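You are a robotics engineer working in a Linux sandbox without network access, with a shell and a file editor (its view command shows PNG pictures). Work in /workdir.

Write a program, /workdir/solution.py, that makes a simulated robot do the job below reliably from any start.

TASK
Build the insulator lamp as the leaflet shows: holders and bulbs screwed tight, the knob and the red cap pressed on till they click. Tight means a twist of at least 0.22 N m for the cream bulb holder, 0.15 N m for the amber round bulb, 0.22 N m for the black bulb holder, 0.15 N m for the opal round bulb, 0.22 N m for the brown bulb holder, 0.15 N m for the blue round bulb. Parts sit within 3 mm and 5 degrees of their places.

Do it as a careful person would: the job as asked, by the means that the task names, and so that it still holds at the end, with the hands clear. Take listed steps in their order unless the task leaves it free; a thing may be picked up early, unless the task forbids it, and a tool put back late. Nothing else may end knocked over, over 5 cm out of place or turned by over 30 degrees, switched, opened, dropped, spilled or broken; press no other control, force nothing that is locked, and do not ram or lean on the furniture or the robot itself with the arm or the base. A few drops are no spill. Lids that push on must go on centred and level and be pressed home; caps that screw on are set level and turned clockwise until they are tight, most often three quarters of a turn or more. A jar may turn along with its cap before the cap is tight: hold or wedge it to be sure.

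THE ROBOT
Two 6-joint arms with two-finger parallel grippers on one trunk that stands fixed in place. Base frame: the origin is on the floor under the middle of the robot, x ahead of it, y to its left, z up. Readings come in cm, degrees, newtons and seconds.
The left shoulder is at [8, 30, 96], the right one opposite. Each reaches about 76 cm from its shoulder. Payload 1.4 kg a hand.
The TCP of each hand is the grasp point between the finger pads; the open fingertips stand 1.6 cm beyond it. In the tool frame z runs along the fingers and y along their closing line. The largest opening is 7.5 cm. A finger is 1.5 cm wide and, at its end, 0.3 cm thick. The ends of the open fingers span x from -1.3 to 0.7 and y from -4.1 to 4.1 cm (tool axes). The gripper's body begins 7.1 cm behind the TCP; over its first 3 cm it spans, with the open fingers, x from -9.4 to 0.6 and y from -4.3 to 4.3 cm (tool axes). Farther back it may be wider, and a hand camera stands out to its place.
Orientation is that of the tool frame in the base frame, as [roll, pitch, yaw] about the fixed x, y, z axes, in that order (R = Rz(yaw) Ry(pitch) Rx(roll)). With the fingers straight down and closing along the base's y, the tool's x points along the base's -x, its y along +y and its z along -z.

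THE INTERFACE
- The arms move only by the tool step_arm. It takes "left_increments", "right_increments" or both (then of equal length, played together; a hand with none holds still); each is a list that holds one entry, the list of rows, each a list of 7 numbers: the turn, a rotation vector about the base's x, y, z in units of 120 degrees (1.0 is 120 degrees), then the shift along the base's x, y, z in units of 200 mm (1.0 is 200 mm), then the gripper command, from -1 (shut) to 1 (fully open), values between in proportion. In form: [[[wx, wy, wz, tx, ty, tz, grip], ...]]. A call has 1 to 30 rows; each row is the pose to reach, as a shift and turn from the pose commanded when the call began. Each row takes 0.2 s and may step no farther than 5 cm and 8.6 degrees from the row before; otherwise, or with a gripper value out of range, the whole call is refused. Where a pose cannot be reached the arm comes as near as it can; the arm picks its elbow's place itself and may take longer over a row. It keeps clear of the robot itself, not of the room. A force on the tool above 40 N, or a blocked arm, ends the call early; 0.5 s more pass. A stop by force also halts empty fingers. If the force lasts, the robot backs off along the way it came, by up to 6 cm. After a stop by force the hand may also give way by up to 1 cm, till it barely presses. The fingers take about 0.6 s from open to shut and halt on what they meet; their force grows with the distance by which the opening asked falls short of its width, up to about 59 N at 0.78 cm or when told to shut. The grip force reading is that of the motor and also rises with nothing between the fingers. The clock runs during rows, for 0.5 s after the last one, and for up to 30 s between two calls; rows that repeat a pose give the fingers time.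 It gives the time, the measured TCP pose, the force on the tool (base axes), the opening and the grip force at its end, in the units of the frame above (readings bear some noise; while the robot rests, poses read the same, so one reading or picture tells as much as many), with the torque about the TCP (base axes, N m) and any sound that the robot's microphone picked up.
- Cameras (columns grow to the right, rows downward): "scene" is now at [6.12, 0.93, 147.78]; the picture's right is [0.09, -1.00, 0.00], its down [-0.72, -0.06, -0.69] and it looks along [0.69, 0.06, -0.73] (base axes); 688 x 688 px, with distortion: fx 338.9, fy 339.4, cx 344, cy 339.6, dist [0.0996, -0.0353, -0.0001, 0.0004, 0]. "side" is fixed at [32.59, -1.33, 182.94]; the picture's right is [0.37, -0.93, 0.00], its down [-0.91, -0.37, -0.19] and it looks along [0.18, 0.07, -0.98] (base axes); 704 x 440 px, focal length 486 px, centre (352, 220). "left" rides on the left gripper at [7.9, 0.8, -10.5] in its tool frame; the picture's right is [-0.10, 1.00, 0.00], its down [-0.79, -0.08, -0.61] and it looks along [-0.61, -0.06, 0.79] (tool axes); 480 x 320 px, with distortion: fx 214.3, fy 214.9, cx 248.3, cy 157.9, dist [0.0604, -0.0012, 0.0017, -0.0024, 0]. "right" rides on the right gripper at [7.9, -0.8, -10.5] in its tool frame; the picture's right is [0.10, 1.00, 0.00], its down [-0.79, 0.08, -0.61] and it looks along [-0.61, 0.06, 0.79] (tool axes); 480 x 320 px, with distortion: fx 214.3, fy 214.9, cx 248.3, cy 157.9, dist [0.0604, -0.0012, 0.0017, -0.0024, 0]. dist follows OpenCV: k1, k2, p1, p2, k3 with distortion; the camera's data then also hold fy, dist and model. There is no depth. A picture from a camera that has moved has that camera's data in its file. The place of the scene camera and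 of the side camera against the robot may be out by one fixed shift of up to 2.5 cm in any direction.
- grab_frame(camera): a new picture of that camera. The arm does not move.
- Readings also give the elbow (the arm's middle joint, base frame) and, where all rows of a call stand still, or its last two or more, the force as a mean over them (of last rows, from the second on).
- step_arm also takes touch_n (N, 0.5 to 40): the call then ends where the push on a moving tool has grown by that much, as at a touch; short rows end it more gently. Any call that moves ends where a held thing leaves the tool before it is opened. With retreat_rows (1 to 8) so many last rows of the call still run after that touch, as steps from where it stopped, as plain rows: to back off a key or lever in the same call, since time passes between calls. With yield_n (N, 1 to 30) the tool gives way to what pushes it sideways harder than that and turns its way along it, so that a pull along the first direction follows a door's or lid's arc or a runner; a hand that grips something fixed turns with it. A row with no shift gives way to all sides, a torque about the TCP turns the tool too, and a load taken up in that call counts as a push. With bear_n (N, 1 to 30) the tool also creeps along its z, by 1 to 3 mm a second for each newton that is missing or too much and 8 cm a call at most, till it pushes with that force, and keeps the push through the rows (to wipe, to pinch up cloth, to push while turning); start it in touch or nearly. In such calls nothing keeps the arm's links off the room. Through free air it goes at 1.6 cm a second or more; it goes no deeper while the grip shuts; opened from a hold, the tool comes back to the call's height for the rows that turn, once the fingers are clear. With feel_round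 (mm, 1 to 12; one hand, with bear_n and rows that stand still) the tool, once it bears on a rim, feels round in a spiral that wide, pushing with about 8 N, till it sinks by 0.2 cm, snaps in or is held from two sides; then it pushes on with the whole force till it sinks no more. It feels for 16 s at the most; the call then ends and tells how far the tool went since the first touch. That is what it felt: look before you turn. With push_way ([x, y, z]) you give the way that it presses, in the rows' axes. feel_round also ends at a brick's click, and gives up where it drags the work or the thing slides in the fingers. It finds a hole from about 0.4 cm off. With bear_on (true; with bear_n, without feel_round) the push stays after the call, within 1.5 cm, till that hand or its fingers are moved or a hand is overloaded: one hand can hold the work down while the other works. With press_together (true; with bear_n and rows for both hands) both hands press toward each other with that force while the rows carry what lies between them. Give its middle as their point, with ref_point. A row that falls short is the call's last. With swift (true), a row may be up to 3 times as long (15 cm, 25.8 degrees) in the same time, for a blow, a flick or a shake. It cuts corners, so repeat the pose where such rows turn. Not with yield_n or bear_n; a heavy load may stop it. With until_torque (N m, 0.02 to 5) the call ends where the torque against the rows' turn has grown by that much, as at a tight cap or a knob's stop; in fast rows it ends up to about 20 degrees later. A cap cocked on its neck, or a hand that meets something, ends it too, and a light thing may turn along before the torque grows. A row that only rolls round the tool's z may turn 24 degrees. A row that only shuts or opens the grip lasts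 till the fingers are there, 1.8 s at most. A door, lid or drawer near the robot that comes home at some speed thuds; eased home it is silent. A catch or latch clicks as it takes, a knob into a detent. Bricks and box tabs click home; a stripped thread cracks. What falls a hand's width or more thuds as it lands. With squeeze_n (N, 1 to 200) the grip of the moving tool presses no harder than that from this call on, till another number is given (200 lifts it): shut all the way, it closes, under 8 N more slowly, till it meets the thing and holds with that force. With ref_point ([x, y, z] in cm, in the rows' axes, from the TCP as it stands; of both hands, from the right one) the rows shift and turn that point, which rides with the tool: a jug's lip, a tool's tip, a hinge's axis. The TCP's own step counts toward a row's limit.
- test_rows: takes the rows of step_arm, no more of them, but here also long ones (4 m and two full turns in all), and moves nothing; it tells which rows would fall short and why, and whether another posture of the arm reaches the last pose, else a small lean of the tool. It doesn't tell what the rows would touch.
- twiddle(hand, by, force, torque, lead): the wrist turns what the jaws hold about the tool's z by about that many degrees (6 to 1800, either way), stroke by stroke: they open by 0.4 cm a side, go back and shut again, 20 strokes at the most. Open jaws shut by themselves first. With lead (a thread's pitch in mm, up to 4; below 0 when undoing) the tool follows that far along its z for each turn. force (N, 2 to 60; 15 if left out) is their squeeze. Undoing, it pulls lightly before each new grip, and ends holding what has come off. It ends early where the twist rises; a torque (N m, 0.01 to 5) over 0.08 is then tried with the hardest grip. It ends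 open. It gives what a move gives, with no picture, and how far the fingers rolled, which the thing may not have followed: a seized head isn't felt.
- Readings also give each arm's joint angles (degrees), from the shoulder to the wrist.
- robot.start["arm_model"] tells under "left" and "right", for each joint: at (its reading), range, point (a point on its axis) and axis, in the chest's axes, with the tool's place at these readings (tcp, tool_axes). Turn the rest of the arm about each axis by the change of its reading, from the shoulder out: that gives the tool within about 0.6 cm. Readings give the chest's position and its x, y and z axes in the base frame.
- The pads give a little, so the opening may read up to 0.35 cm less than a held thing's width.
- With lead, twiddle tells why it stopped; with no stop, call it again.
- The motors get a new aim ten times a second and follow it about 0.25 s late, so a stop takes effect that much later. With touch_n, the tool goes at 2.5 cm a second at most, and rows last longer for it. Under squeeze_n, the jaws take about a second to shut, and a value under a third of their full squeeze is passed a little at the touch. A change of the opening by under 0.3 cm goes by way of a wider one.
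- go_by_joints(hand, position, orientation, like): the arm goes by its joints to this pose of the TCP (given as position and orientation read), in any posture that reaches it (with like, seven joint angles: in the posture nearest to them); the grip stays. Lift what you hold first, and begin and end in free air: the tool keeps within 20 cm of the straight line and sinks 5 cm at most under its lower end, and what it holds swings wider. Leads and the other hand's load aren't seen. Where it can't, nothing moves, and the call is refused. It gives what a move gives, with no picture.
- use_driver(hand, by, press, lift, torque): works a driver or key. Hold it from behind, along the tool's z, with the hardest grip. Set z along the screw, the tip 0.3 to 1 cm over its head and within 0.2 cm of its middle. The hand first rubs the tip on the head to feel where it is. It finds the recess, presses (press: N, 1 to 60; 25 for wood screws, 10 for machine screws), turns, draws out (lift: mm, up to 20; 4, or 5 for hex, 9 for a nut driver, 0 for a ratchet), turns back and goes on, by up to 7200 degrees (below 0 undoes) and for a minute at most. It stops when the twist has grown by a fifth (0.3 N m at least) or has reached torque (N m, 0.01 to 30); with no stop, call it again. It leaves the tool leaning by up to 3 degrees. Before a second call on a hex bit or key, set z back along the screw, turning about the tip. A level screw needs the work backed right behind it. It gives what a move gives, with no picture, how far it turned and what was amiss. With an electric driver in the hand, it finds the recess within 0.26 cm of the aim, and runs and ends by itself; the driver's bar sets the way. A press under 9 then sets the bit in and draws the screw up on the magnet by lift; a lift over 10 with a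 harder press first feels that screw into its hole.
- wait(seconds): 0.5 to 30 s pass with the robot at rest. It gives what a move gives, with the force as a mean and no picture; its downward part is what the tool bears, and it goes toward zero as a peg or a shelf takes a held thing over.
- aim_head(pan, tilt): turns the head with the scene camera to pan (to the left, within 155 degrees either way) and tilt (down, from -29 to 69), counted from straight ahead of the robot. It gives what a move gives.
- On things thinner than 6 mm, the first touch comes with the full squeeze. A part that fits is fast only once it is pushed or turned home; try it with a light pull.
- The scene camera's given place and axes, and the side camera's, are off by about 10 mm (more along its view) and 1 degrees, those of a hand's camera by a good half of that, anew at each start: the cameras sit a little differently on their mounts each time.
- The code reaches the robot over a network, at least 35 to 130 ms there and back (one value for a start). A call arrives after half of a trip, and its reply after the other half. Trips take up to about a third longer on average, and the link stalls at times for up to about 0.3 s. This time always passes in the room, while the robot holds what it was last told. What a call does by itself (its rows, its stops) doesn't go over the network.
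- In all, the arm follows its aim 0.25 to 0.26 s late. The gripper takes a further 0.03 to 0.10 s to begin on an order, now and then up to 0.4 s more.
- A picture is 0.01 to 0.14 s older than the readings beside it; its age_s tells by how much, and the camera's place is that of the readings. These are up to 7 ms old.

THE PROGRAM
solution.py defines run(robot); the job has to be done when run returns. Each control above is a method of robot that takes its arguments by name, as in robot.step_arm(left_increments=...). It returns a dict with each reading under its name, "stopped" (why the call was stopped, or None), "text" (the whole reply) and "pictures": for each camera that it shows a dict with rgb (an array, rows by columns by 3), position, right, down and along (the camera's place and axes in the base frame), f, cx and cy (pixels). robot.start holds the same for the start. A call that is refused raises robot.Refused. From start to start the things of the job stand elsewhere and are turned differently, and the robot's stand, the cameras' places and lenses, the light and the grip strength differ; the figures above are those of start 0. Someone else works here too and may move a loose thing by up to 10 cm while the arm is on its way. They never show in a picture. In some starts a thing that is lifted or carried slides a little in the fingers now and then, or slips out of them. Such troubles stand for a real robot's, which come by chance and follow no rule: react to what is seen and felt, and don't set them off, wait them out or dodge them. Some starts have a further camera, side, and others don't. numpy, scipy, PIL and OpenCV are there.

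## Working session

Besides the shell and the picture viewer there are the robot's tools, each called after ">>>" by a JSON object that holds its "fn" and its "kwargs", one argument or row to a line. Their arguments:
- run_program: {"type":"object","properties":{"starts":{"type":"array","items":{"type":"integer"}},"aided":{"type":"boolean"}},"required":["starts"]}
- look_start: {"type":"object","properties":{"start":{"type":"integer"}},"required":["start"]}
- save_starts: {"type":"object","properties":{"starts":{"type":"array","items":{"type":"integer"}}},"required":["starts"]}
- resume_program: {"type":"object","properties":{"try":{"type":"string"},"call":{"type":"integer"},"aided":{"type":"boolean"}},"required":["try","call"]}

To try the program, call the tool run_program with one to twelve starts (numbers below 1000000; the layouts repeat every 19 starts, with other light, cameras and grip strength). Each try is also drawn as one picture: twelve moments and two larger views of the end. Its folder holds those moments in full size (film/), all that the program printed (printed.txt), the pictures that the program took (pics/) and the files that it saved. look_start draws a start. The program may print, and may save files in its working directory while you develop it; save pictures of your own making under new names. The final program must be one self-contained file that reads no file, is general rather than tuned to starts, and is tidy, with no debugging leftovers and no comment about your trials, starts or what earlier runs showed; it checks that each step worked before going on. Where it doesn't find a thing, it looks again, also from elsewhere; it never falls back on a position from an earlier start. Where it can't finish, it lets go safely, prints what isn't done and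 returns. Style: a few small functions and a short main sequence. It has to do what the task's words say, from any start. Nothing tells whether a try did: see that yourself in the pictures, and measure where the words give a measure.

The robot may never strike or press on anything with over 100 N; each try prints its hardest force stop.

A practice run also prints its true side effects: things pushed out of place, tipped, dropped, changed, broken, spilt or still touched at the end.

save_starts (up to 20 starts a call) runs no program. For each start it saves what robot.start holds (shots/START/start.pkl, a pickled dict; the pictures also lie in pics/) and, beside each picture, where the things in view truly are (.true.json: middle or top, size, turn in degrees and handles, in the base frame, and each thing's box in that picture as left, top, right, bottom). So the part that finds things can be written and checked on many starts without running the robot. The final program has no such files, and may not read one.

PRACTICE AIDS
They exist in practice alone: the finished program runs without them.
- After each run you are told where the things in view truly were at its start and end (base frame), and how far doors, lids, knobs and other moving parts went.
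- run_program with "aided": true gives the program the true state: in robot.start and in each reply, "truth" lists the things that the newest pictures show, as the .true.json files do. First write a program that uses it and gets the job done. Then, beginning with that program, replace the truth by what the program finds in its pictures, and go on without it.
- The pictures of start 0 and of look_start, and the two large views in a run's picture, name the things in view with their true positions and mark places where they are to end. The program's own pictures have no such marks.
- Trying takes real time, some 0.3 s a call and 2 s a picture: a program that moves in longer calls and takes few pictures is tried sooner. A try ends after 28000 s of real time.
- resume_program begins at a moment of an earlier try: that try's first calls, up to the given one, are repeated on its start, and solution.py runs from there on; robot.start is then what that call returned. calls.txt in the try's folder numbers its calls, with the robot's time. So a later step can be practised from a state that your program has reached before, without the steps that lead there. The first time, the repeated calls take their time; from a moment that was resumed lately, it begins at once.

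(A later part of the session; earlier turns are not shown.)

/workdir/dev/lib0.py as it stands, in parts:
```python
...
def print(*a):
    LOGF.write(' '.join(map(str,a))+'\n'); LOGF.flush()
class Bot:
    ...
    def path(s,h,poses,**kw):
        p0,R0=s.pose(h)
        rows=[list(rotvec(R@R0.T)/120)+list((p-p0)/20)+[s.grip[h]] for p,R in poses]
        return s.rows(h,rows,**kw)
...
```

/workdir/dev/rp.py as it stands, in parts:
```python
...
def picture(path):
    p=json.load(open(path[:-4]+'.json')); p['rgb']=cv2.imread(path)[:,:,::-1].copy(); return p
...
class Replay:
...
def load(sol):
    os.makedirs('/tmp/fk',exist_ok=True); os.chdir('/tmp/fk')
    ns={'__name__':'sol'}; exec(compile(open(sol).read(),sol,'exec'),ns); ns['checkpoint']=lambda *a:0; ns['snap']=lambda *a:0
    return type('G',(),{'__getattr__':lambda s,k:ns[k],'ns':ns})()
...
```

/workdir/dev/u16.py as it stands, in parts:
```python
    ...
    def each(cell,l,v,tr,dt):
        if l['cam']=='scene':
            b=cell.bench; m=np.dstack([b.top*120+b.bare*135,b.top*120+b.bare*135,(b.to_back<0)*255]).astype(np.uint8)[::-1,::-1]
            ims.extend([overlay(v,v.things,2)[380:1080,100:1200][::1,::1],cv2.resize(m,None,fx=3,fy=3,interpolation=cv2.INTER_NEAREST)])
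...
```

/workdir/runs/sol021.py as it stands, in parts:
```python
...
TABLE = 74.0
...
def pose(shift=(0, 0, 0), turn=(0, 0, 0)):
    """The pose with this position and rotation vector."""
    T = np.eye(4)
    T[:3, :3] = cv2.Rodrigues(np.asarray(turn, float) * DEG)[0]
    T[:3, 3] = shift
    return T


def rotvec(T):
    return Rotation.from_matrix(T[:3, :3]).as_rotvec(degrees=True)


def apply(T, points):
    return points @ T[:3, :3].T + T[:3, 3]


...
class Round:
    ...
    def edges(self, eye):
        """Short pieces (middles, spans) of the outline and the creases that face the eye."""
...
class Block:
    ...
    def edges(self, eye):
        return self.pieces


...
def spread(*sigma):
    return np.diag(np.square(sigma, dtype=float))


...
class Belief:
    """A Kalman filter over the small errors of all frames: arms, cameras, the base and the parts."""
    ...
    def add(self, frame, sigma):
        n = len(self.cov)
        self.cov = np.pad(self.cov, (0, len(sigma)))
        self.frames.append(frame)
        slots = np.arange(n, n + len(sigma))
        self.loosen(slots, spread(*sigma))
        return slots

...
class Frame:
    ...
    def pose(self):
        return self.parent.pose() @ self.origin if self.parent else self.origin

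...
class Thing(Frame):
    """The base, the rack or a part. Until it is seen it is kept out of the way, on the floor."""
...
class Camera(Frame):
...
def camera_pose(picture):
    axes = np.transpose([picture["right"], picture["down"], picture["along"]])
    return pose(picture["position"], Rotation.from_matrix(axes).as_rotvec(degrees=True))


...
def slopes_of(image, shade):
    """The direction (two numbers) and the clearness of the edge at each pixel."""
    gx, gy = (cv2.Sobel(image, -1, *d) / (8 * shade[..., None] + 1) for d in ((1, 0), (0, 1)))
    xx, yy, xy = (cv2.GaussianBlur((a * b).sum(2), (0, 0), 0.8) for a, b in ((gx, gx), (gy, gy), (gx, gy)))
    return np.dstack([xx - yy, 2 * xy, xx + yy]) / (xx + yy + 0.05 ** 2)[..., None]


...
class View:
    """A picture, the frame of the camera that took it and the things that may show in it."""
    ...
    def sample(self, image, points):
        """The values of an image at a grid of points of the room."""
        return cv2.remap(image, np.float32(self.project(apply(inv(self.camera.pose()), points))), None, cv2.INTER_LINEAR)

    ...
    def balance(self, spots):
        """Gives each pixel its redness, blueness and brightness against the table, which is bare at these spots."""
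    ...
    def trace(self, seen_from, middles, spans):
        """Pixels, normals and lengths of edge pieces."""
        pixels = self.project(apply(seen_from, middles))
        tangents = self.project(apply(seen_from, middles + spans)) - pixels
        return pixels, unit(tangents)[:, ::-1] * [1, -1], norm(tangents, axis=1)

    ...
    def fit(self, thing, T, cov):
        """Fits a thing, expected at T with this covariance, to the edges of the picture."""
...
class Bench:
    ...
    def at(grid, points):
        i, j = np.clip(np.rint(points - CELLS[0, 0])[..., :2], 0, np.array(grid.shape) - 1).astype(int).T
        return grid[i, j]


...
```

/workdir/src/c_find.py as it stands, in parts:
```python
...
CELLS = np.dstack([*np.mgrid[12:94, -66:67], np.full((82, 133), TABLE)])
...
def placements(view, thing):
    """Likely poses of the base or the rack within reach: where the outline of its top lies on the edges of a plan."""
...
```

View /workdir/runs/021_start141/pics/005_scene.png

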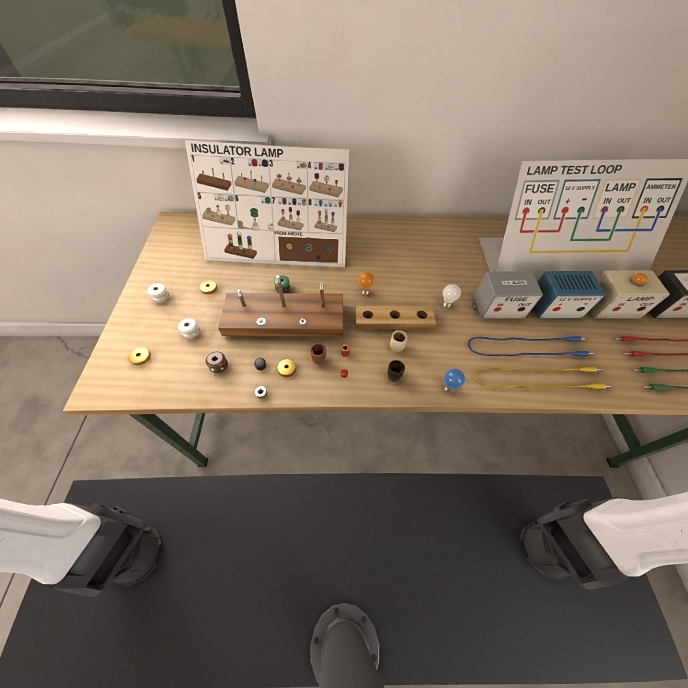

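```bash
cd /workdir; cat src/g_cell.py; cat dev/u25.py; cat dev/rp.py; cat dev/u22.py
```

```text
# ---------------------------------------------------------------- the bench

class Cell:
    """The robot and all that is known about its bench."""

    def __init__(self, robot):
        self.robot, self.reply, self.belief = robot, robot.start, Belief()
        self.base, self.rack = Thing(self.belief, "base", BASE), Thing(self.belief, "rack", RACK)
        self.parts = [Thing(self.belief, step.name, [SHAPES[kind_of(step.name)]]) for step in STEPS]
        self.arms = [Arm(self, side) for side in SIDE]
        self.head = self.bench = self.busy = None
        self.clicked, self.phantoms, self.shifts, self.site = False, [], 0, pose()

    def things(self):
        return [thing for thing in [self.base, self.rack] + self.parts if thing.seen]

    def call(self, control, **arguments):
        try:
            self.reply = getattr(self.robot, control)(**arguments)
        except self.robot.Refused as refusal:
            raise Trouble(refusal) from None
        for arm in self.arms:
            arm.refresh()
        sounds = re.findall("snap|click|pop", str(self.reply.get("heard")))
        if sounds:
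            self.clicked = sounds[-1] != "pop"
        return self.reply["stopped"]

    def free(self, point, margin):
        """Whether nothing that is known stands within this margin of a point on the table."""
        point = point * [1, 1, 0] + Z * (TABLE + 1)
        return all(thing.shape.distance(apply(inv(thing.pose()), point)) > margin for thing in self.things())

    def drop(self, part):
        """Gives up a loose part that is not where it was thought to be; that place is less credible from now on."""
        log('  drop', part.name, part.foot()) #D
        self.phantoms.append((part.name, part.pose()))
        part.lose()

    def doubt(self, view):
        """Gives up the loose parts that a picture should show and does not, and notes those that show clearly."""
        for part, fit in view.fits.items():
            if part in self.parts and not part.parent and fit.share > 0.75:
                part.sure = part.sure or merit(view, part, fit) > CLEAR
                if lacks(view, part):
                    log('  doubt', part.name, part.foot(), '%.2f %.2f' % (fit.quality, merit(view, part, fit))) #D
                    part.lose()
                    view.things.remove(part)

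    def search(self, view):
        """Looks in a picture for the parts that are missing or have not yet been seen clearly."""
        def allowed(point, slack):
            return self.bench.at(self.bench.off_top, point) <= 1 + slack and (slack or self.free(point, 0.7))

        def credible(sighting):
            errors = sum(name == sighting.name and norm((T - sighting.pose)[:3, 2:]) < 1 for name, T in self.phantoms)
            return sighting.worth > 0.56 + 0.12 * errors

        missing = [part for part in self.parts if not (part.sure or part.parent)]
        kinds = {(part.name, part.lost): part for part in missing}
        found = [each for part in kinds.values()
                 for each in sightings(view, part, allowed, sockets(self) * (part.kind == "bulb")) if credible(each)]
        if found:
            assign(view, missing, found)
        for part in missing: log(('  found' if part.sure else '  unsure') if part.seen else '  missing', part.name, part.foot(), part.pose()[:3, 2], part.seen and tr(self, part)) #D

    def glance(self):
        """Takes stock with the head camera."""
        if self.busy:
            park(self.busy)
        picture = self.robot.grab_frame(camera="scene")["pictures"]["scene"]
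        self.head = self.head or Camera(self.belief, camera_pose(picture), [1.6, 1.6, 1.8, 0.8, 0.8, 0.8])
        view = View(picture, self.head, self.things())
        view.balance(CELLS[self.bench.bare] if self.bench else CELLS[26:50, 36:96].reshape(-1, 3))
        view.track_all([thing for thing in self.things() if not thing.parent])
        locate(view, self.base, self.rack)
        locate(view, self.rack, self.base)
        self.bench = self.bench or Bench(view)
        self.doubt(view)
        self.search(view)
        self.bench = Bench(view)
        return view


# Where a hand looks from: its heading from the shoulder, distance, height, turn and tilt.
LOOKOUTS = [(-25, 30, 22, 0, 0), (5, 32, 20, -35, 10), (-50, 36, 20, 35, 15), (-25, 40, 21, 0, 35), (0, 26, 19, 10, -12), (-60, 32, 19, -10, -5)]


def look_round(arm):
    """Looks over the bench from several sides, which also calibrates the arm."""
    for heading, distance, height, turn, tilt in LOOKOUTS:
        heading, turn = SIDE[arm.side] * np.array([heading, turn])
        point = apply(pose([*shoulder(arm.side)[:2], TABLE + height], Z * heading), X * distance)
        travel(arm, aim(point, heading + turn, tilt))
        view = arm.look()
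        arm.cell.doubt(view)
        arm.cell.search(view)
        log('lookout', len(view.fits), '%.2f' % np.mean([f.quality for f in view.fits.values()] + [.7])) #D


def survey(cell):
    cell.call("aim_head", pan=0, tilt=56)
    for arm in cell.arms:
        arm.run([arm.wrist.joints_for(home(arm.side))])
    cell.glance()
    for arm in cell.arms[::-1]:
        look_round(arm)
    cell.glance()
import sys; sys.path.insert(0,'/workdir/dev')
from rp import *
G=load('/workdir/runs/sol020.py'); ns=G.ns
cell=at_step(G,'/workdir/runs/020_start141',0,10**9); origin=cell.base.pose()
old=ns['locate']
def loc(view,thing,find,other):
    if thing.name=='base':
        tq=view.fits[thing].quality; print('tracked',tq,thing.foot(),{t.name:round(f.quality,2) for t,f in view.fits.items()})
        if tq<.4:
            for T in find(view,thing):
                f=view.fit(thing,T,G.spread(0.7,0.7,0.3,0,0,3)); print(T[:3,3],G.rotvec(T)[2].round(),f and (round(f.quality,2),(view.camera.pose()@f.seen_from)[:3,3],round(f.share,2)))
            ns['snap2'](view); raise Stop
    old(view,thing,find,other)
def snap2(view,s=2):
    im=cv2.resize(np.clip(view.rgb,0,255).astype(np.uint8),None,fx=s,fy=s,interpolation=cv2.INTER_CUBIC)
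    for t in view.things:
        m,sp,sh=view.outline(t,t.pose())
        for u,v in (view.project(G.apply(np.linalg.inv(view.camera.pose())@t.pose(),m))+.5)*s-.5: cv2.circle(im,(int(round(u)),int(round(v))),0,(255,0,255),-1)
    cv2.imwrite('/tmp/s.png',im[400:850,200:1000,::-1])
ns['locate']=loc; ns['snap2']=snap2
try:
    G.persist(cell,G.shift_base,G.pose([-2.83,2.83,0])@origin); G.persist(cell,G.shift_base,origin)
except Stop as e: print(e)
"replay a run offline: load(run, sol) -> namespace G and a robot that gives the logged replies"
import sys,os,pickle,json,glob,re,numpy as np,cv2
class Stop(BaseException): pass
def picture(path):
    p=json.load(open(path[:-4]+'.json')); p['rgb']=cv2.imread(path)[:,:,::-1].copy(); return p
def trace(run):
    out=[]
    with open(run+'/trace.pkl','rb') as f:
        while True:
            try: out.append(pickle.load(f))
            except EOFError: return out
class Replay:
    class Refused(Exception): pass
    def __init__(s,run,stop=10**9):
        s.run,s.stop,s.T,s.k=run,stop,trace(run),0
        s.start=pickle.load(open(run+'/start.pkl','rb')) if os.path.exists(run+'/start.pkl') else pickle.load(open('/workdir/runs/010_start%s/log.pkl'%run.split('start')[1],'rb'))[0]
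        s.files=dict(zip([t[0] for t in s.T if t[1]=='grab_frame'],[f for f in sorted(glob.glob(run+'/pics/*.png'),key=lambda f:int(os.path.basename(f).split('_')[0])) if not os.path.basename(f).startswith('000')]))
        s.first=s.T[0][0]
    def seek(s,n): s.k=n+1-s.first
    def __getattr__(s,name):
        def f(**kw):
            n,k,kw0,r,_=s.T[s.k]
            if n>s.stop: raise Stop
            if k!=name: raise Stop(f'diverged at {n}: {name} vs {k}')
            s.k+=1; r=dict(r,text='')
            if k=='grab_frame': r['pictures']={kw0['camera']:picture(s.files[n])}
            return r
        return f
def load(sol):
    os.makedirs('/tmp/fk',exist_ok=True); os.chdir('/tmp/fk')
    ns={'__name__':'sol'}; exec(compile(open(sol).read(),sol,'exec'),ns); ns['checkpoint']=lambda *a:0; ns['snap']=lambda *a:0
    return type('G',(),{'__getattr__':lambda s,k:ns[k],'ns':ns})()
def at_step(G,run,step,stop):
    R=Replay(run,stop); spy=G.Spy(R); cell=G.restore(spy,glob.glob(f'{run}/ck_{step}_*.pkl')[0]); R.seek(spy.n); return cell
"base finder check on recorded first scene pictures, against the truth"
import sys,time; sys.path.insert(0,'/workdir/dev')
from rp import *
G=load(sys.argv[1]); L=[]; G.ns['log']=lambda *a:L.append(a[2][5:])
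def cases():
    for run in sorted(glob.glob('/workdir/runs/01[468]_start*')):
        R=Replay(run); yield run[-12:],picture(R.files[4]),R.start['truth']
    for d in sorted(glob.glob('/workdir/shots/*')):
        s=pickle.load(open(d+'/start.pkl','rb')); yield d[-9:],s['pictures']['scene'],json.load(open(glob.glob(d+'/pics/*scene.true.json')[0]))
for name,p,truth in list(cases())[int(sys.argv[2])::2]:
    if isinstance(truth,dict): truth=[v for v in truth.values() if isinstance(v,list)][0]
    t=[t for t in truth if 'base' in t['name']][0]; B=G.Belief(); del L[:]
    view=G.View(p,G.Camera(B,G.camera_pose(p),[1.6,1.6,1.8,.8,.8,.8]),[]); view.balance(G.CELLS[26:50,36:96].reshape(-1,3))
    base,rack=G.Thing(B,'base',G.BASE),G.Thing(B,'rack',G.RACK); t0=time.time()
    G.locate(view,base,rack); G.locate(view,rack,base); t1=time.time()
    yaw=[v for k,v in t.items() if 'turn' in k or 'yaw' in k][0]; f=view.track(base)
    print(name,*L,'then %.2f'%(f.quality if f else 0),'err',base.foot()[:2]-t['centre'][:2],'%.0f'%((G.rotvec(base.pose())[2]-yaw-90+180)%360-180),'rack',G.apply(np.linalg.inv(base.pose()),rack.foot())[:2].round(),'%.1fs'%(t1-t0),flush=True)
```

```bash
cd /workdir; cat > dev/u26.py <<'EOF'
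import sys,time; sys.path.insert(0,'/workdir/dev')
from rp import *
G=load(sys.argv[1]); np.set_printoptions(precision=2,suppress=True)
p=picture(sys.argv[2]); B=G.Belief()
view=G.View(p,G.Camera(B,G.camera_pose(p),[1.6,1.6,1.8,.8,.8,.8]),[]); view.balance(G.CELLS[26:50,36:96].reshape(-1,3))
base,rack=G.Thing(B,'base',G.BASE),G.Thing(B,'rack',G.RACK)
for T in G.placements(view,base):
    f=view.fit(base,T,G.spread(0.7,0.7,1.5,0,0,3)); print(T[:3,3],G.rotvec(T)[2].round(),f and (round(f.quality,2),(view.camera.pose()@f.seen_from)[:3,3],round(f.share,2)))
EOF
python dev/u26.py /workdir/runs/sol021.py /workdir/runs/021_start141/pics/005_scene.png; grep -n "def placements" -A22 src_020/c_find.py | head -5; grep -n "^def " src_020/c_find.py; sed -n '/^def base_pl/,/^def best_fit/p' src_020/c_find.py | head -50
```

```text
[25.62 13.88 74.  ] 0.0 (np.float64(0.52), array([24.77, 12.8 , 76.74]), np.float64(1.0))
[25.62 13.88 74.  ] 180.0 (np.float64(0.53), array([24.76, 12.77, 76.79]), np.float64(1.0))
[ 25.88 -34.38  74.  ] 0.0 (np.float64(0.43), array([ 25.29, -33.46,  75.66]), np.float64(1.0))
[ 25.88 -34.38  74.  ] 180.0 (np.float64(0.43), array([ 25.29, -33.44,  75.67]), np.float64(1.0))
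[25.62 37.62 74.  ] 0.0 (np.float64(0.47), array([24.66, 35.45, 76.7 ]), np.float64(1.0))
[25.62 37.62 74.  ] 180.0 (np.float64(0.46), array([24.65, 35.4 , 76.78]), np.float64(1.0))
[ 25.88 -31.62  74.  ] 0.0 (np.float64(0.44), array([ 25.25, -30.91,  75.72]), np.float64(1.0))
[ 25.88 -31.62  74.  ] 180.0 (np.float64(0.44), array([ 25.25, -31.03,  75.76]), np.float64(1.0))
[ 25.88 -37.62  74.  ] 0.0 (np.float64(0.45), array([ 25.33, -36.63,  75.56]), np.float64(1.0))
[ 25.88 -37.62  74.  ] 180.0 (np.float64(0.45), array([ 25.33, -36.63,  75.57]), np.float64(1.0))
[ 25.88 -29.62  74.  ] 0.0 (np.float64(0.44), array([ 25.23, -28.84,  75.76]), np.float64(1.0))
[ 25.88 -29.62  74.  ] 180.0 (np.float64(0.44), array([ 25.23, -28.89,  75.77]), np.float64(1.0))
[ 25.88 -24.12  74.  ] 0.0 (np.float64(0.45), array([ 25.17, -23.56,  75.91]), np.float64(1.0))
[ 25.88 -24.12  74.  ] 180.0 (np.float64(0.45), array([ 25.17, -23.59,  75.91]), np.float64(1.0))
[ 25.88 -39.62  74.  ] 0.0 (np.float64(0.42), array([ 25.36, -38.59,  75.51]), np.float64(1.0))
[ 25.88 -39.62  74.  ] 180.0 (np.float64(0.42), array([ 25.46, -36.99,  75.14]), np.float64(1.0))
95:def placements(view, thing, image, pattern):
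96-    """Likely poses of the base or the rack: where a pattern of x and y matches an image, and where edges lie near there."""
97-    grid, yaws = cv2.resize(CELLS, None, fx=2, fy=2), np.arange(0, 180, 4)
98-    plan, (x, y), scores, poses = view.sample(image, grid + 3 * Z), np.mgrid[-40:41, -40:41] / 2, [], []
99-    for yaw in yaws * DEG:
30:def likeness(name, tint):
35:def merit(view, part, fit):
46:def shows(view, part):
54:def lacks(view, part):
59:def shows_base(view, base):
90:def peak(score):
95:def placements(view, thing, image, pattern):
112:def slid(view, thing, T):
124:def best_fit(view, thing, poses, cov):
130:def find_base(view, base):
138:def find_rack(view, rack):
146:def locate(view, thing, find, other):
159:def scan(view, part, stance, allowed, most=6):
186:def stances(part):
192:def sightings(view, part, allowed, hints):
201:def assign(view, parts, found):
```

```bash
cd /workdir; cat src/b_world.py
```

```text
# ---------------------------------------------------------------- where everything is

def spread(*sigma):
    return np.diag(np.square(sigma, dtype=float))


def sliding(T, shift, turn):
    """The covariance of a thing at T that may have slid and turned on the table."""
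    along = adjoint(inv(T) @ pose(T[:3, 3]))
    return along @ spread(shift, shift, 0, 0, 0, turn) @ along.T


class Belief:
    """A Kalman filter over the small errors of all frames: arms, cameras, the base and the parts."""

    def __init__(self):
        self.cov = np.zeros((0, 0))
        self.frames = []

    def add(self, frame, sigma):
        n = len(self.cov)
        self.cov = np.pad(self.cov, (0, len(sigma)))
        self.frames.append(frame)
        slots = np.arange(n, n + len(sigma))
        self.loosen(slots, spread(*sigma))
        return slots

    def loosen(self, slots, noise):
        self.cov[np.ix_(slots, slots)] += noise

    def save(self):
        return self.cov.copy(), [copy.copy(frame) for frame in self.frames]

    def restore(self, saved):
        self.cov = saved[0].copy()
        for frame, old in zip(self.frames, saved[1]):
            vars(frame).update(vars(old))

    def tie(self, slots, rows, noise):
        """These errors become the given combinations of the present ones, plus noise."""
        self.cov[slots] = rows @ self.cov
        self.cov[:, slots] = self.cov @ rows.T
        self.loosen(slots, noise)

    def update(self, H, information, pull):
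        gain = self.cov @ H.T @ inv(np.eye(len(H)) + information @ H @ self.cov @ H.T)
        step = gain @ pull
        self.cov -= gain @ information @ (H @ self.cov)
        self.cov = (self.cov + self.cov.T) / 2
        for frame in self.frames:
            frame.correct(step[frame.slots])


class Frame:
    """Something with an uncertain pose on its parent, or in the room if it has none."""

    def __init__(self, belief, origin, sigma=(0,) * 6, parent=None, solids=()):
        self.belief, self.origin, self.parent, self.solids = belief, origin, parent, solids
        self.slots = belief.add(self, sigma)

    def pose(self):
        return self.parent.pose() @ self.origin if self.parent else self.origin

    def jacobian(self):
        J = self.parent.jacobian() if self.parent else np.zeros((6, len(self.belief.cov)))
        J[:, self.slots] += adjoint(self.pose())
        return J

    def against(self, other):
        """How the errors move this frame against another one, in its own axes."""
        return adjoint(inv(self.pose())) @ (self.jacobian() - (other.jacobian() if other else 0))

    def correct(self, step):
        self.origin = self.origin @ pose(step[:3], step[3:])

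    def loosen(self, noise):
        self.belief.loosen(self.slots, noise)

    def attach(self, parent, origin, noise, keep=(0,) * 6):
        """Moves to a new parent; of its errors, those marked in keep go along."""
        rows = adjoint(inv(origin) @ (inv(parent.pose()) if parent else np.eye(4)) @ self.pose()) @ self.against(parent)
        self.belief.tie(self.slots, rows * np.array(keep)[:, None], noise)
        self.parent, self.origin = parent, origin


class Thing(Frame):
    """The base, the rack or a part. Until it is seen it is kept out of the way, on the floor."""

    def __init__(self, belief, name, solids):
        super().__init__(belief, pose(), solids=solids)
        self.name, self.kind, self.shape = name, kind_of(name), solids[0]
        self.seen, self.sure, self.lost, self.last_seen, self.step = False, False, False, None, None

    def foot(self):
        return self.pose()[:3, 3]

    def stands(self):
        return self.pose()[2, 2] > 0.9

    def lose(self):
        if self.sure:
            self.last_seen = self.pose()
        self.seen, self.sure, self.lost, self.step = False, False, True, None
        if self.parent:
            self.attach(None, pose(), spread(*[0] * 6))


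class Camera(Frame):
    table_colour = np.float32([172, 142, 110])


class Wrist:
    """The true tool frame of an arm: its read joints plus their offsets, sag and play, and a shift."""
    PLAY = np.array([0.08, 0.08, 0.08, 0.15, 0.15, 0.15])

    def __init__(self, belief, side, read):
        self.belief, self.side = belief, side
        self.errors = np.r_[np.zeros(6), 0, 0.014, 0.017, 0.028, 0.028, 0.028, np.zeros(9)]
        sigma = np.r_[0.7, 0.7, 0.7, 3, 3, 3, 0, 0.006, 0.008, 0.015, 0.015, 0.015, self.PLAY, 0, 0, 0]
        self.slots = belief.add(self, sigma)
        home = aim(shoulder(side) + [24, 0, 1], 0, 0)
        self.joints = joints_for(side, home)
        self.read(home)
        self.correct(np.r_[np.zeros(18), home[:3, 3] - self.pose()[:3, 3]])
        belief.tie(self.slots[18:], -(adjoint(pose(-home[:3, 3])) @ self.jacobian())[:3], spread(0.4, 0.4, 0.4))
        self.read(read)

    @staticmethod
    def levers(joints):
        """The lever of the hand's weight about each joint."""
        _, upper, elbow, wrist, side, _ = np.moveaxis(joints * DEG, -1, 0)
        pitch = upper + elbow + wrist
        hand = (WRIST + 8 * np.cos(side)) * np.sin(pitch) + np.cos(pitch)
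        forearm = hand + FOREARM * np.sin(upper + elbow)
        return np.stack([0 * hand, forearm + UPPER_ARM * np.sin(upper), forearm, hand, -8 * np.sin(side) * -np.cos(pitch), 0 * hand], -1)

    def read(self, read):
        """Takes a new reading; the play of each joint that has moved is known less well."""
        joints = joints_for(self.side, read)
        travel = abs(joints - self.joints)
        self.joints, self.reading = joints, read
        kept = np.exp(-travel / 2)
        play = self.slots[12:18]
        self.belief.tie(play, np.eye(len(self.belief.cov))[play] * kept[:, None], np.diag(self.PLAY ** 2 * (1 - kept ** 2)))
        self.belief.loosen(self.slots[:6], np.diag(0.004 ** 2 * travel))
        self.correct(np.r_[np.zeros(12), self.errors[12:18] * (kept - 1), np.zeros(3)])

    def correct(self, step):
        self.errors = self.errors + step
        self.frames = self.frames_for(self.joints)

    def frames_for(self, joints):
        true = joints + self.errors[:6] + self.errors[6:12] * self.levers(joints) + self.errors[12:18]
        return pose(self.errors[18:]) @ np.array(chain(self.side, true))

    def pose(self):
        return self.frames[-1]

    def jacobian(self):
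        axes = np.array([F[:3, :3] @ axis for F, (_, axis) in zip(self.frames, LINKS)])
        turns = np.c_[np.cross(self.frames[:6, :3, 3], axes) * DEG, axes].T
        J = np.zeros((6, len(self.belief.cov)))
        J[:, self.slots] = np.c_[turns, turns * self.levers(self.joints), turns, np.eye(6, 3)]
        return J

    def joints_for(self, T):
        """What the joints read when the tool truly is at T."""
        joints = joints_for(self.side, pose(-self.errors[18:]) @ T) - self.errors[:6] - self.errors[12:18]
        return joints - self.errors[6:12] * self.levers(joints)


# ---------------------------------------------------------------- pictures

Fit = namedtuple("Fit", "seen_from information pull quality share pixels")
MARGIN = 45


def camera_pose(picture):
    axes = np.transpose([picture["right"], picture["down"], picture["along"]])
    return pose(picture["position"], Rotation.from_matrix(axes).as_rotvec(degrees=True))


def padded(image):
    return cv2.copyMakeBorder(image, *[MARGIN] * 4, cv2.BORDER_CONSTANT)


def windows(image, pixels, reach):
    """The squares of a padded image round these pixels."""
    return [image[v - reach:v + reach + 1, u - reach:u + reach + 1] for u, v in np.rint(pixels).astype(int) + MARGIN]


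def slopes_of(image, shade):
    """The direction (two numbers) and the clearness of the edge at each pixel."""
    gx, gy = (cv2.Sobel(image, -1, *d) / (8 * shade[..., None] + 1) for d in ((1, 0), (0, 1)))
    xx, yy, xy = (cv2.GaussianBlur((a * b).sum(2), (0, 0), 0.8) for a, b in ((gx, gx), (gy, gy), (gx, gy)))
    return np.dstack([xx - yy, 2 * xy, xx + yy]) / (xx + yy + 0.05 ** 2)[..., None]


def overlap(slopes, pixels, normals, lengths, reach):
    """How well an outline lies on the edges of a padded image, for every shift within reach."""
    a, b = normals.T
    wanted = np.float32(np.c_[a * a - b * b, 2 * a * b, np.full(len(a), 0.2)] * (lengths / lengths.sum())[:, None])
    return sum(window @ w for window, w in zip(windows(slopes, pixels, reach), wanted))


class View:
    """A picture, the frame of the camera that took it and the things that may show in it."""

    def __init__(self, picture, camera, things, last_row=None):
        self.camera, self.things, self.fits = camera, things, {}
        self.focal = np.array([picture["f"], picture.get("fy", picture["f"])])
        self.middle = np.array([picture["cx"], picture["cy"]])
        self.dist = picture.get("dist", np.zeros(5))
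        self.rgb = cv2.GaussianBlur(picture["rgb"].astype(np.float32), (0, 0), 0.6)
        self.size = np.array([self.rgb.shape[1], last_row or self.rgb.shape[0]])
        self.shade = cv2.GaussianBlur(self.rgb.mean(2), (0, 0), 2) + 30
        grey = self.rgb.mean(2, keepdims=True)
        self.vivid = grey + 2.5 * (self.rgb - grey)
        self.slopes = padded(slopes_of(self.vivid, self.shade))

    def project(self, points):
        """The pixels of points given in the camera's frame."""
        xy = points[..., :2] / np.maximum(points[..., 2:], 0.5)
        r2 = np.minimum((xy * xy).sum(-1, keepdims=True), 2.5)
        k1, k2, p1, p2 = self.dist[:4]
        gain = 1 + k1 * r2 + k2 * r2 * r2 + 2 * (xy @ [p2, p1])[..., None]
        return (xy * gain + r2 * [p2, p1]) * self.focal + self.middle

    def within(self, points, border=4):
        pixels = self.project(points)
        return (points[..., 2] > 3) & (pixels > border).all(-1) & (pixels < self.size - border - 1).all(-1)

    def sample(self, image, points):
        """The values of an image at a grid of points of the room."""
        return cv2.remap(image, np.float32(self.project(apply(inv(self.camera.pose()), points))), None, cv2.INTER_LINEAR)

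    def points_at(self, pixels, height):
        """The points of the room at this height that show at these pixels."""
        rays = np.c_[(pixels - self.middle) / self.focal, np.ones(len(pixels))]
        for _ in range(4):
            rays[:, :2] += 0.85 * (pixels - self.project(rays)) / self.focal
        T = self.camera.pose()
        rays = rays @ T[:3, :3].T
        return T[:3, 3] + rays * (height - T[2, 3]) / np.minimum(rays[:, 2:], -1e-3)

    def covered(self, points):
        return np.any([self.hidden(points, thing, thing.pose(), 0.4) for thing in self.things] + [np.zeros(len(points))], axis=0)

    def balance(self, spots):
        """Gives each pixel its redness, blueness and brightness against the table, which is bare at these spots."""
        spots = spots[self.within(apply(inv(self.camera.pose()), spots))]
        spots = spots[::len(spots) // 150 + 1]
        spots = spots[~self.covered(spots)]
        table = np.median(self.sample(self.rgb, spots[None])[0], axis=0) if len(spots) > 12 else self.camera.table_colour
        if table.max() < 235:
            self.camera.table_colour = table
        red, green, blue = cv2.split(np.log((self.rgb + 12) / (table + 12)))
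        self.tint = np.dstack([red - green, blue - green, (red + green + blue) / 3])

    def hidden(self, points, thing, T, margin):
        """Which of these points of the room a thing hides that stands at T."""
        starts = apply(inv(T), points)
        rays = self.eye_for(T) - starts
        rays, lengths = unit(rays), norm(rays, axis=1)
        hidden = np.zeros(len(points), bool)
        for solid in thing.solids:
            along = ((solid.centre - starts) * rays).sum(1)
            near = (norm(starts + rays * along[:, None] - solid.centre, axis=1) < solid.extent) & ~hidden
            if near.any():
                steps = along[near, None] + np.arange(-solid.extent, solid.extent, 0.3)
                inside = solid.distance(starts[near, None] + rays[near, None] * steps[..., None]) < margin
                hidden[near] = (inside & (steps > 0.25) & (steps < lengths[near, None])).any(1)
        return hidden

    def eye_for(self, T):
        return apply(inv(T), self.camera.pose()[:3, 3])

    def edges(self, thing, T):
        """The edge pieces that a thing standing at T would show if nothing else were there, in its own frame."""
        middles, spans = (np.vstack(each) for each in zip(*[solid.edges(self.eye_for(T)) for solid in thing.solids]))
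        shown = ~self.hidden(apply(T, middles), thing, T, -0.03)
        return middles[shown], spans[shown]

    def unhidden(self, thing, points):
        """Which of these points on a thing lie in the picture with no other thing before them."""
        shown = self.within(apply(inv(self.camera.pose()), points))
        for other in self.things:
            if other is not thing and shown.any():
                shown[shown] = ~self.hidden(points[shown], other, other.pose(), 0.1)
        return shown

    def outline(self, thing, T):
        """Those of its edge pieces that do show, and their share."""
        middles, spans = self.edges(thing, T)
        shown = self.unhidden(thing, apply(T, middles))
        return middles[shown], spans[shown], shown.mean()

    def trace(self, seen_from, middles, spans):
        """Pixels, normals and lengths of edge pieces."""
        pixels = self.project(apply(seen_from, middles))
        tangents = self.project(apply(seen_from, middles + spans)) - pixels
        return pixels, unit(tangents)[:, ::-1] * [1, -1], norm(tangents, axis=1)

    def motion(self, seen_from, points):
        """How the pixels of a thing's points move with a small motion of the thing."""
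        moves = [np.tile(axis, (len(points), 1)) for axis in (X, Y, Z)] + [np.cross(axis, points) * DEG for axis in (X, Y, Z)]
        pixels = self.project(apply(seen_from, points))
        return np.moveaxis(self.project(apply(seen_from, points + np.array(moves) * 0.01)) - pixels, 0, -1) * 100

    def best_shift(self, pixels, normals, lengths, cov):
        """The shift in the picture, plausible under cov, that lays an outline best on the edges."""
        reach = int(min(3.5 * np.sqrt(np.linalg.eigvalsh(cov)[1]) + 1, MARGIN))
        shifts = np.dstack(np.meshgrid(*[np.arange(-reach, reach + 1)] * 2))
        score = overlap(self.slopes, pixels, normals, lengths, reach) - 0.015 * (shifts @ inv(cov) * shifts).sum(2)
        return shifts.reshape(-1, 2)[score.argmax()]

    def edge_offsets(self, pixels, normals, reach):
        """How far along its normal each piece's edge lies, and how clear that edge is."""
        steps = np.arange(-reach - 1.5, reach + 1.6, 0.5)
        spots = (pixels[:, None, None] + normals[:, None, None] * steps[:, None, None]
                 + (normals[:, ::-1] * [1, -1])[:, None, None] * np.array([-1, 0, 1])[:, None]).astype(np.float32)
        strip = cv2.remap(self.vivid, spots.reshape(len(pixels), -1, 2), None, cv2.INTER_CUBIC, borderMode=cv2.BORDER_REPLICATE)
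        strip = strip.reshape(len(pixels), -1, 3, 3).mean(2)
        u, v = np.clip(pixels, 0, self.size - 1).astype(int).T
        rise = norm(strip[:, 4:] - strip[:, :-4], axis=2) / self.shade[v, u, None]
        before, here, after = rise[:, :-2], rise[:, 1:-1], rise[:, 2:]
        merit = ((here >= before) & (here > after)) * here / (here + 0.25) * np.exp(-1.4 * (steps[3:-3] / reach) ** 2)
        at = np.arange(len(pixels)), merit.argmax(1)
        fine = 0.25 * (before[at] - after[at]) / np.minimum(before[at] - 2 * here[at] + after[at], -1e-6)
        return steps[3:-3][at[1]] + np.clip(fine, -0.5, 0.5), (merit[at] > 0) * np.clip((here[at] - 0.06) / 0.18, 0, 1)

    def fit(self, thing, T, cov):
        """Fits a thing, expected at T with this covariance, to the edges of the picture."""
        middles, spans, share = self.outline(thing, T)
        if len(middles) < (12 if share > 0.12 else 30):
            return None
        seen_from = inv(self.camera.pose()) @ T
        G = self.motion(seen_from, middles.mean(0)[None])[0]
        spread = G @ cov @ G.T + np.eye(2)
        move = cov @ G.T @ solve(spread, self.best_shift(*self.trace(seen_from, middles, spans), spread))
        for reach in (4, 3, 2, 2):
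            moved = seen_from @ pose(move[:3], move[3:])
            pixels, normals, lengths = self.trace(moved, middles, spans)
            offsets, clear = self.edge_offsets(pixels, normals, reach)
            rows = np.einsum("ni,nij->nj", normals, self.motion(moved, middles))
            misses = offsets + rows @ move
            for _ in range(3):
                weights = clear * lengths / max(4, lengths.sum() / 40) / (0.3 + (4 / reach * (misses - rows @ move)) ** 2 / 4)
                information, pull = (rows.T * weights) @ rows, (rows.T * weights) @ misses
                move = cov @ solve(np.eye(6) + information @ cov, pull)
        quality = np.average(clear * np.exp(-(misses - rows @ move) ** 2), weights=lengths)
        return Fit(seen_from @ pose(move[:3], move[3:]), information, pull, quality, share, pixels)

    def absorb(self, thing, fit):
        """Corrects the belief by a fit, which is trusted least for the distance of a small thing."""
        sight = self.eye_for(thing.pose())
        bias = spread(*[0.0018 * norm(sight)] * 3, 0.1, 0.1, 0.1)
        bias[:3, :3] += np.outer(sight, sight) * (0.02 / thing.solids[0].extent) ** 2
        damping = inv(np.eye(6) + fit.information @ bias)
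        thing.belief.update(thing.against(self.camera), damping @ fit.information, damping @ fit.pull)

    def track(self, thing, least=0.45):
        """Fits a thing where it is expected, and corrects the belief by it if it is there."""
        H = thing.against(self.camera)
        fit = self.fit(thing, thing.pose(), H @ thing.belief.cov @ H.T)
        if fit and fit.quality > least:
            self.absorb(thing, fit)
        return fit

    def enter(self, thing, T):
        """Takes a thing into the belief that this picture shows on the table at T."""
        thing.attach(None, T, sliding(T, 5, 10))
        thing.seen, thing.step = True, None
        if thing not in self.things:
            self.things.append(thing)
        depth = np.r_[unit(self.eye_for(T)) * 0.12 * thing.shape.extent, 0, 0, 0]
        fit = self.fit(thing, T, sliding(T, 0.2, 1) + np.outer(depth, depth))
        if fit:
            self.absorb(thing, fit)

    def track_all(self, things):
        """Tracks many things, keeps the corrections that most of them agree on, and tells how well they agree."""
        belief = self.camera.belief
        back = inv(self.camera.pose())
        things = sorted(things, key=lambda thing: norm(apply(back @ thing.pose(), thing.shape.centre) - 20 * Z))
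        saved, best = belief.save(), (-1, None, {})
        for attempt in range(4):
            fits = {thing: self.track(thing) for thing in things}
            things = [thing for thing in things if fits[thing]]
            agreement = np.mean([fits[thing].quality for thing in things]) if things else 1
            if agreement > best[0] + 0.02:
                best = agreement, belief.save(), fits
            if agreement > 0.62 or attempt + 1 >= len(things):
                break
            belief.restore(saved)
            things = things[1:] + things[:1]
        belief.restore(best[1] if best[0] > 0.4 else saved)
        self.fits = {thing: fit for thing, fit in best[2].items() if fit}
        return best[0]
```

```bash
cd /workdir; cat > dev/u27.py <<'EOF'
"rank of the true base / rack among placements, on recorded scene pictures (first, and later ones)"
import sys,time; sys.path.insert(0,'/workdir/dev')
from rp import *
G=load('/workdir/runs/sol021.py'); ns=G.ns; np.set_printoptions(precision=2,suppress=True)
exec('''
def placements2(view, thing, mode):
    top, found = Z * (thing.shape.centre + thing.shape.half), []
    grid = cv2.resize(np.dstack([*np.mgrid[-6:92, -72:73], np.full((98, 145), TABLE)]), None, fx=4, fy=4)
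    slopes = cv2.split(cv2.GaussianBlur(slopes_of(view.sample(view.vivid, grid + top), view.sample(view.shade, grid + top)), (0, 0), 1))
    middles, spans = (np.vstack(each) for each in zip(*[solid.edges(1000 * Z) for solid in thing.solids]))
    level = abs(middles[:, 2] - top[2]) < 0.02
    middles,spans=middles[level],spans[level]
    for yaw in range(0, 180, 3):
        (i, j), (a, b) = (apply(pose(turn=Z * yaw), each)[:, :2].T for each in (middles, spans))
        kernels = np.zeros((3, 141, 141), np.float32)
        w0=np.where(abs(spans[:,0])>abs(spans[:,1]),2.5,1) if mode&1 else 1
        for kernel, weights in zip(kernels, (a * a - b * b, -2 * a * b, 0.2 * (a * a + b * b))):
            np.add.at(kernel, (np.int32(4 * i + 70.5), np.int32(4 * j + 70.5)), w0*weights / np.hypot(a, b))
        score = sum(cv2.filter2D(image, -1, kernel) for image, kernel in zip(slopes, kernels))
        if mode&2:
            line=np.zeros((141,141),np.float32); t=np.linspace(-17,17,35); d=apply(pose(turn=Z*yaw),Y)
            np.add.at(line,(np.int32(4*t*d[0]+70.5),np.int32(4*t*d[1]+70.5)),1/35)
            score=score-0.8*cv2.filter2D(score,-1,line)
        peaks = (score == cv2.dilate(score, np.ones((9, 9)))) & (abs(grid - [47, 0, TABLE]) < [27, 55, 1]).all(2)
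        found += zip(score[peaks], grid[peaks], [yaw] * peaks.sum())
    chosen = []
    for s, point, yaw in sorted(found, key=lambda each: -each[0])[:3000]:
        if len(chosen) < 30 and all(norm(point - other) > 1.5 for other, _,_ in chosen):
            chosen.append((point, yaw,s))
    return chosen
''',ns)
def cases():
    for run in sorted(glob.glob('/workdir/runs/0[12][01468]_start*')):
        if not os.path.exists(run+'/start.pkl') or not os.path.exists(run+'/trace.pkl') or run.split('/')[-1][:3] in('010','011'): continue
        R=Replay(run); yield run[-12:],picture(R.files[4]),R.start['truth']
for name,p,truth in list(cases())[int(sys.argv[1])::2]:
    if isinstance(truth,dict): truth=[v for v in truth.values() if isinstance(v,list)][0]
    t=[t for t in truth if 'base' in t['name']][0]; B=G.Belief()
    view=G.View(p,G.Camera(B,G.camera_pose(p),[1.6,1.6,1.8,.8,.8,.8]),[]); view.balance(G.CELLS[26:50,36:96].reshape(-1,3))
    base,rack=G.Thing(B,'base',G.BASE),G.Thing(B,'rack',G.RACK); out=[]
    G.ns['log']=lambda *a:0
    for mode in (0,1,2,3):
        t0=time.time(); c=G.placements2(view,base,mode)
        ok=[np.linalg.norm(x[0][:2]-t['centre'][:2])<4 for x in c]
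        r=ok.index(True) if any(ok) else -1
        out.append('%2d %.2f'%(r,c[r][2]/max([x[2] for x,o in zip(c,ok) if not o])))
    print(name,np.round(t['centre'][:2]),' | '.join(out),'%.1f'%(time.time()-t0),flush=True)
EOF
(python dev/u27.py 0 > /tmp/o0 2>&1 & python dev/u27.py 1 > /tmp/o1 2>&1; wait); cat /tmp/o0 /tmp/o1 | sort; grep -n "^BASE\|^RACK" -A4 src/a_geom.py
```

```text
/014_start29 [41. 18.]  0 1.05 |  0 1.10 |  0 1.29 |  0 1.16 3.3
/014_start30 [53. 10.]  0 1.09 |  0 1.23 |  0 1.22 |  0 1.09 3.1
/014_start31 [53.  5.]  0 1.10 |  1 0.99 |  0 1.16 | 11 0.86 3.7
/014_start32 [58.  5.]  2 0.97 |  0 1.02 |  0 1.15 |  0 1.09 3.8
/014_start33 [55. -6.]  0 1.15 |  0 1.13 |  0 1.10 |  0 1.02 4.3
/014_start34 [57.  0.]  0 1.05 |  2 0.92 |  0 1.05 | 16 0.85 3.1
/014_start35 [53. -1.]  0 1.08 |  0 1.09 |  0 1.19 |  0 1.05 3.6
/014_start36 [51. 13.]  0 1.02 |  0 1.08 |  0 1.26 |  0 1.03 2.9
/014_start37 [51.  8.]  0 1.31 |  0 1.23 |  0 1.35 |  0 1.10 3.4
/014_start38 [63. 10.]  0 1.06 |  0 1.09 |  0 1.22 |  0 1.02 3.2
/016_start39 [48. -2.]  0 1.13 |  0 1.06 |  0 1.31 |  0 1.04 3.8
/016_start40 [56. 11.]  0 1.02 |  0 1.04 |  0 1.16 |  4 0.96 3.8
/016_start41 [48. 10.]  0 1.07 |  0 1.03 |  0 1.17 |  1 0.98 2.8
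/016_start42 [48. 11.]  0 1.01 |  1 0.94 |  0 1.08 |  2 0.98 3.5
/016_start43 [57.  1.]  0 1.12 |  0 1.11 |  0 1.10 |  0 1.04 4.1
/016_start44 [68. 11.]  0 1.05 |  0 1.13 |  0 1.22 |  0 1.14 4.2
/016_start45 [51. -6.]  0 1.07 |  0 1.24 |  0 1.32 |  0 1.20 3.3
/016_start46 [58. 15.]  0 1.13 |  0 1.18 |  0 1.24 |  0 1.09 3.3
/016_start49 [53. 10.]  0 1.13 |  0 1.31 |  0 1.38 |  0 1.21 2.6
/016_start50 [53.  5.]  0 1.17 |  0 1.04 |  0 1.23 | 12 0.91 2.9
/016_start51 [58.  5.]  0 1.02 |  5 0.92 |  5 0.97 | 17 0.77 3.1
/016_start57 [63. 10.]  0 1.09 |  0 1.16 |  0 1.29 |  0 1.11 4.0
018_start133 [63. 10.]  0 1.05 |  0 1.03 |  0 1.15 |  1 0.98 2.8
018_start134 [48. -2.]  1 1.00 |  8 0.86 |  1 0.98 | 21 0.72 3.7
018_start138 [57.  1.]  6 0.92 |  1 0.97 |  0 1.13 |  0 1.06 3.5
018_start139 [68. 11.]  0 1.08 |  0 1.17 |  0 1.27 |  0 1.20 3.2
018_start141 [58. 15.]  7 0.95 |  0 1.02 |  0 1.26 |  0 1.13 3.6
018_start142 [43.  0.]  0 1.02 |  1 0.98 |  0 1.17 |  1 0.97 3.6
018_start143 [41. 18.]  0 1.04 |  0 1.07 |  0 1.22 |  0 1.04 4.0
018_start144 [53. 10.]  0 1.03 |  0 1.07 |  0 1.12 |  0 1.13 4.5
018_start145 [53.  5.]  0 1.07 |  0 1.24 |  0 1.28 |  0 1.15 4.0
018_start146 [58.  5.]  1 0.97 |  2 0.89 |  0 1.03 | 13 0.80 3.7
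018_start148 [57.  0.]  0 1.03 |  2 0.93 |  0 1.03 | 15 0.85 3.9
018_start151 [51.  8.]  0 1.12 |  0 1.03 |  0 1.04 |  4 0.83 3.9
020_start141 [58. 15.]  6 0.96 |  0 1.04 |  0 1.28 |  0 1.15 4.4
020_start143 [41. 18.]  0 1.02 |  0 1.05 |  0 1.19 |  0 1.03 3.0
021_start141 [58. 15.] 12 0.93 |  0 1.00 |  0 1.24 |  0 1.07 3.4
021_start143 [41. 18.]  0 1.02 |  0 1.05 |  0 1.19 |  0 1.03 3.4
229:BASE_TOP = 4.2
230-PEGS = {name: Round([(r, 0), (r, h - 0.2), (r - 0.15, h), (0, h)], (x, y, BASE_TOP)) for name, (x, y, r, h) in {
231-    "short rod": (1.46, 10.24, 0.48, 5.8), "long rod": (1.46, 0, 0.48, 10.8), "third rod": (1.46, -10.24, 0.48, 8.6),
232-    "switch": (-3.77, 5.22, 0.5, 1.15), "dimmer": (-3.77, -5.22, 0.3, 1.3)}.items()}
233-WASHERS = [Round([(r, 0), (r, 0.2), (0.3, 0.2)], PEGS[name].at) for name, r in (("switch", 1.1), ("dimmer", 0.8))]
--
235:BASE = [SLAB, *PEGS.values(), *WASHERS]
236-HOLES = [Round([(1.6, 3), (1.42, 3), (1.42, 2.9)], (0, y, 0)) for y in (-7, 0, 7)]
237:RACK = [box(2.9, 10.5, 0, 3), *HOLES]
238-
239-
240-def resting(kind, lean, yaw=0):
241-    """The pose of a part that touches the ground, with its middle over the origin and its axis leaning toward yaw."""
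```

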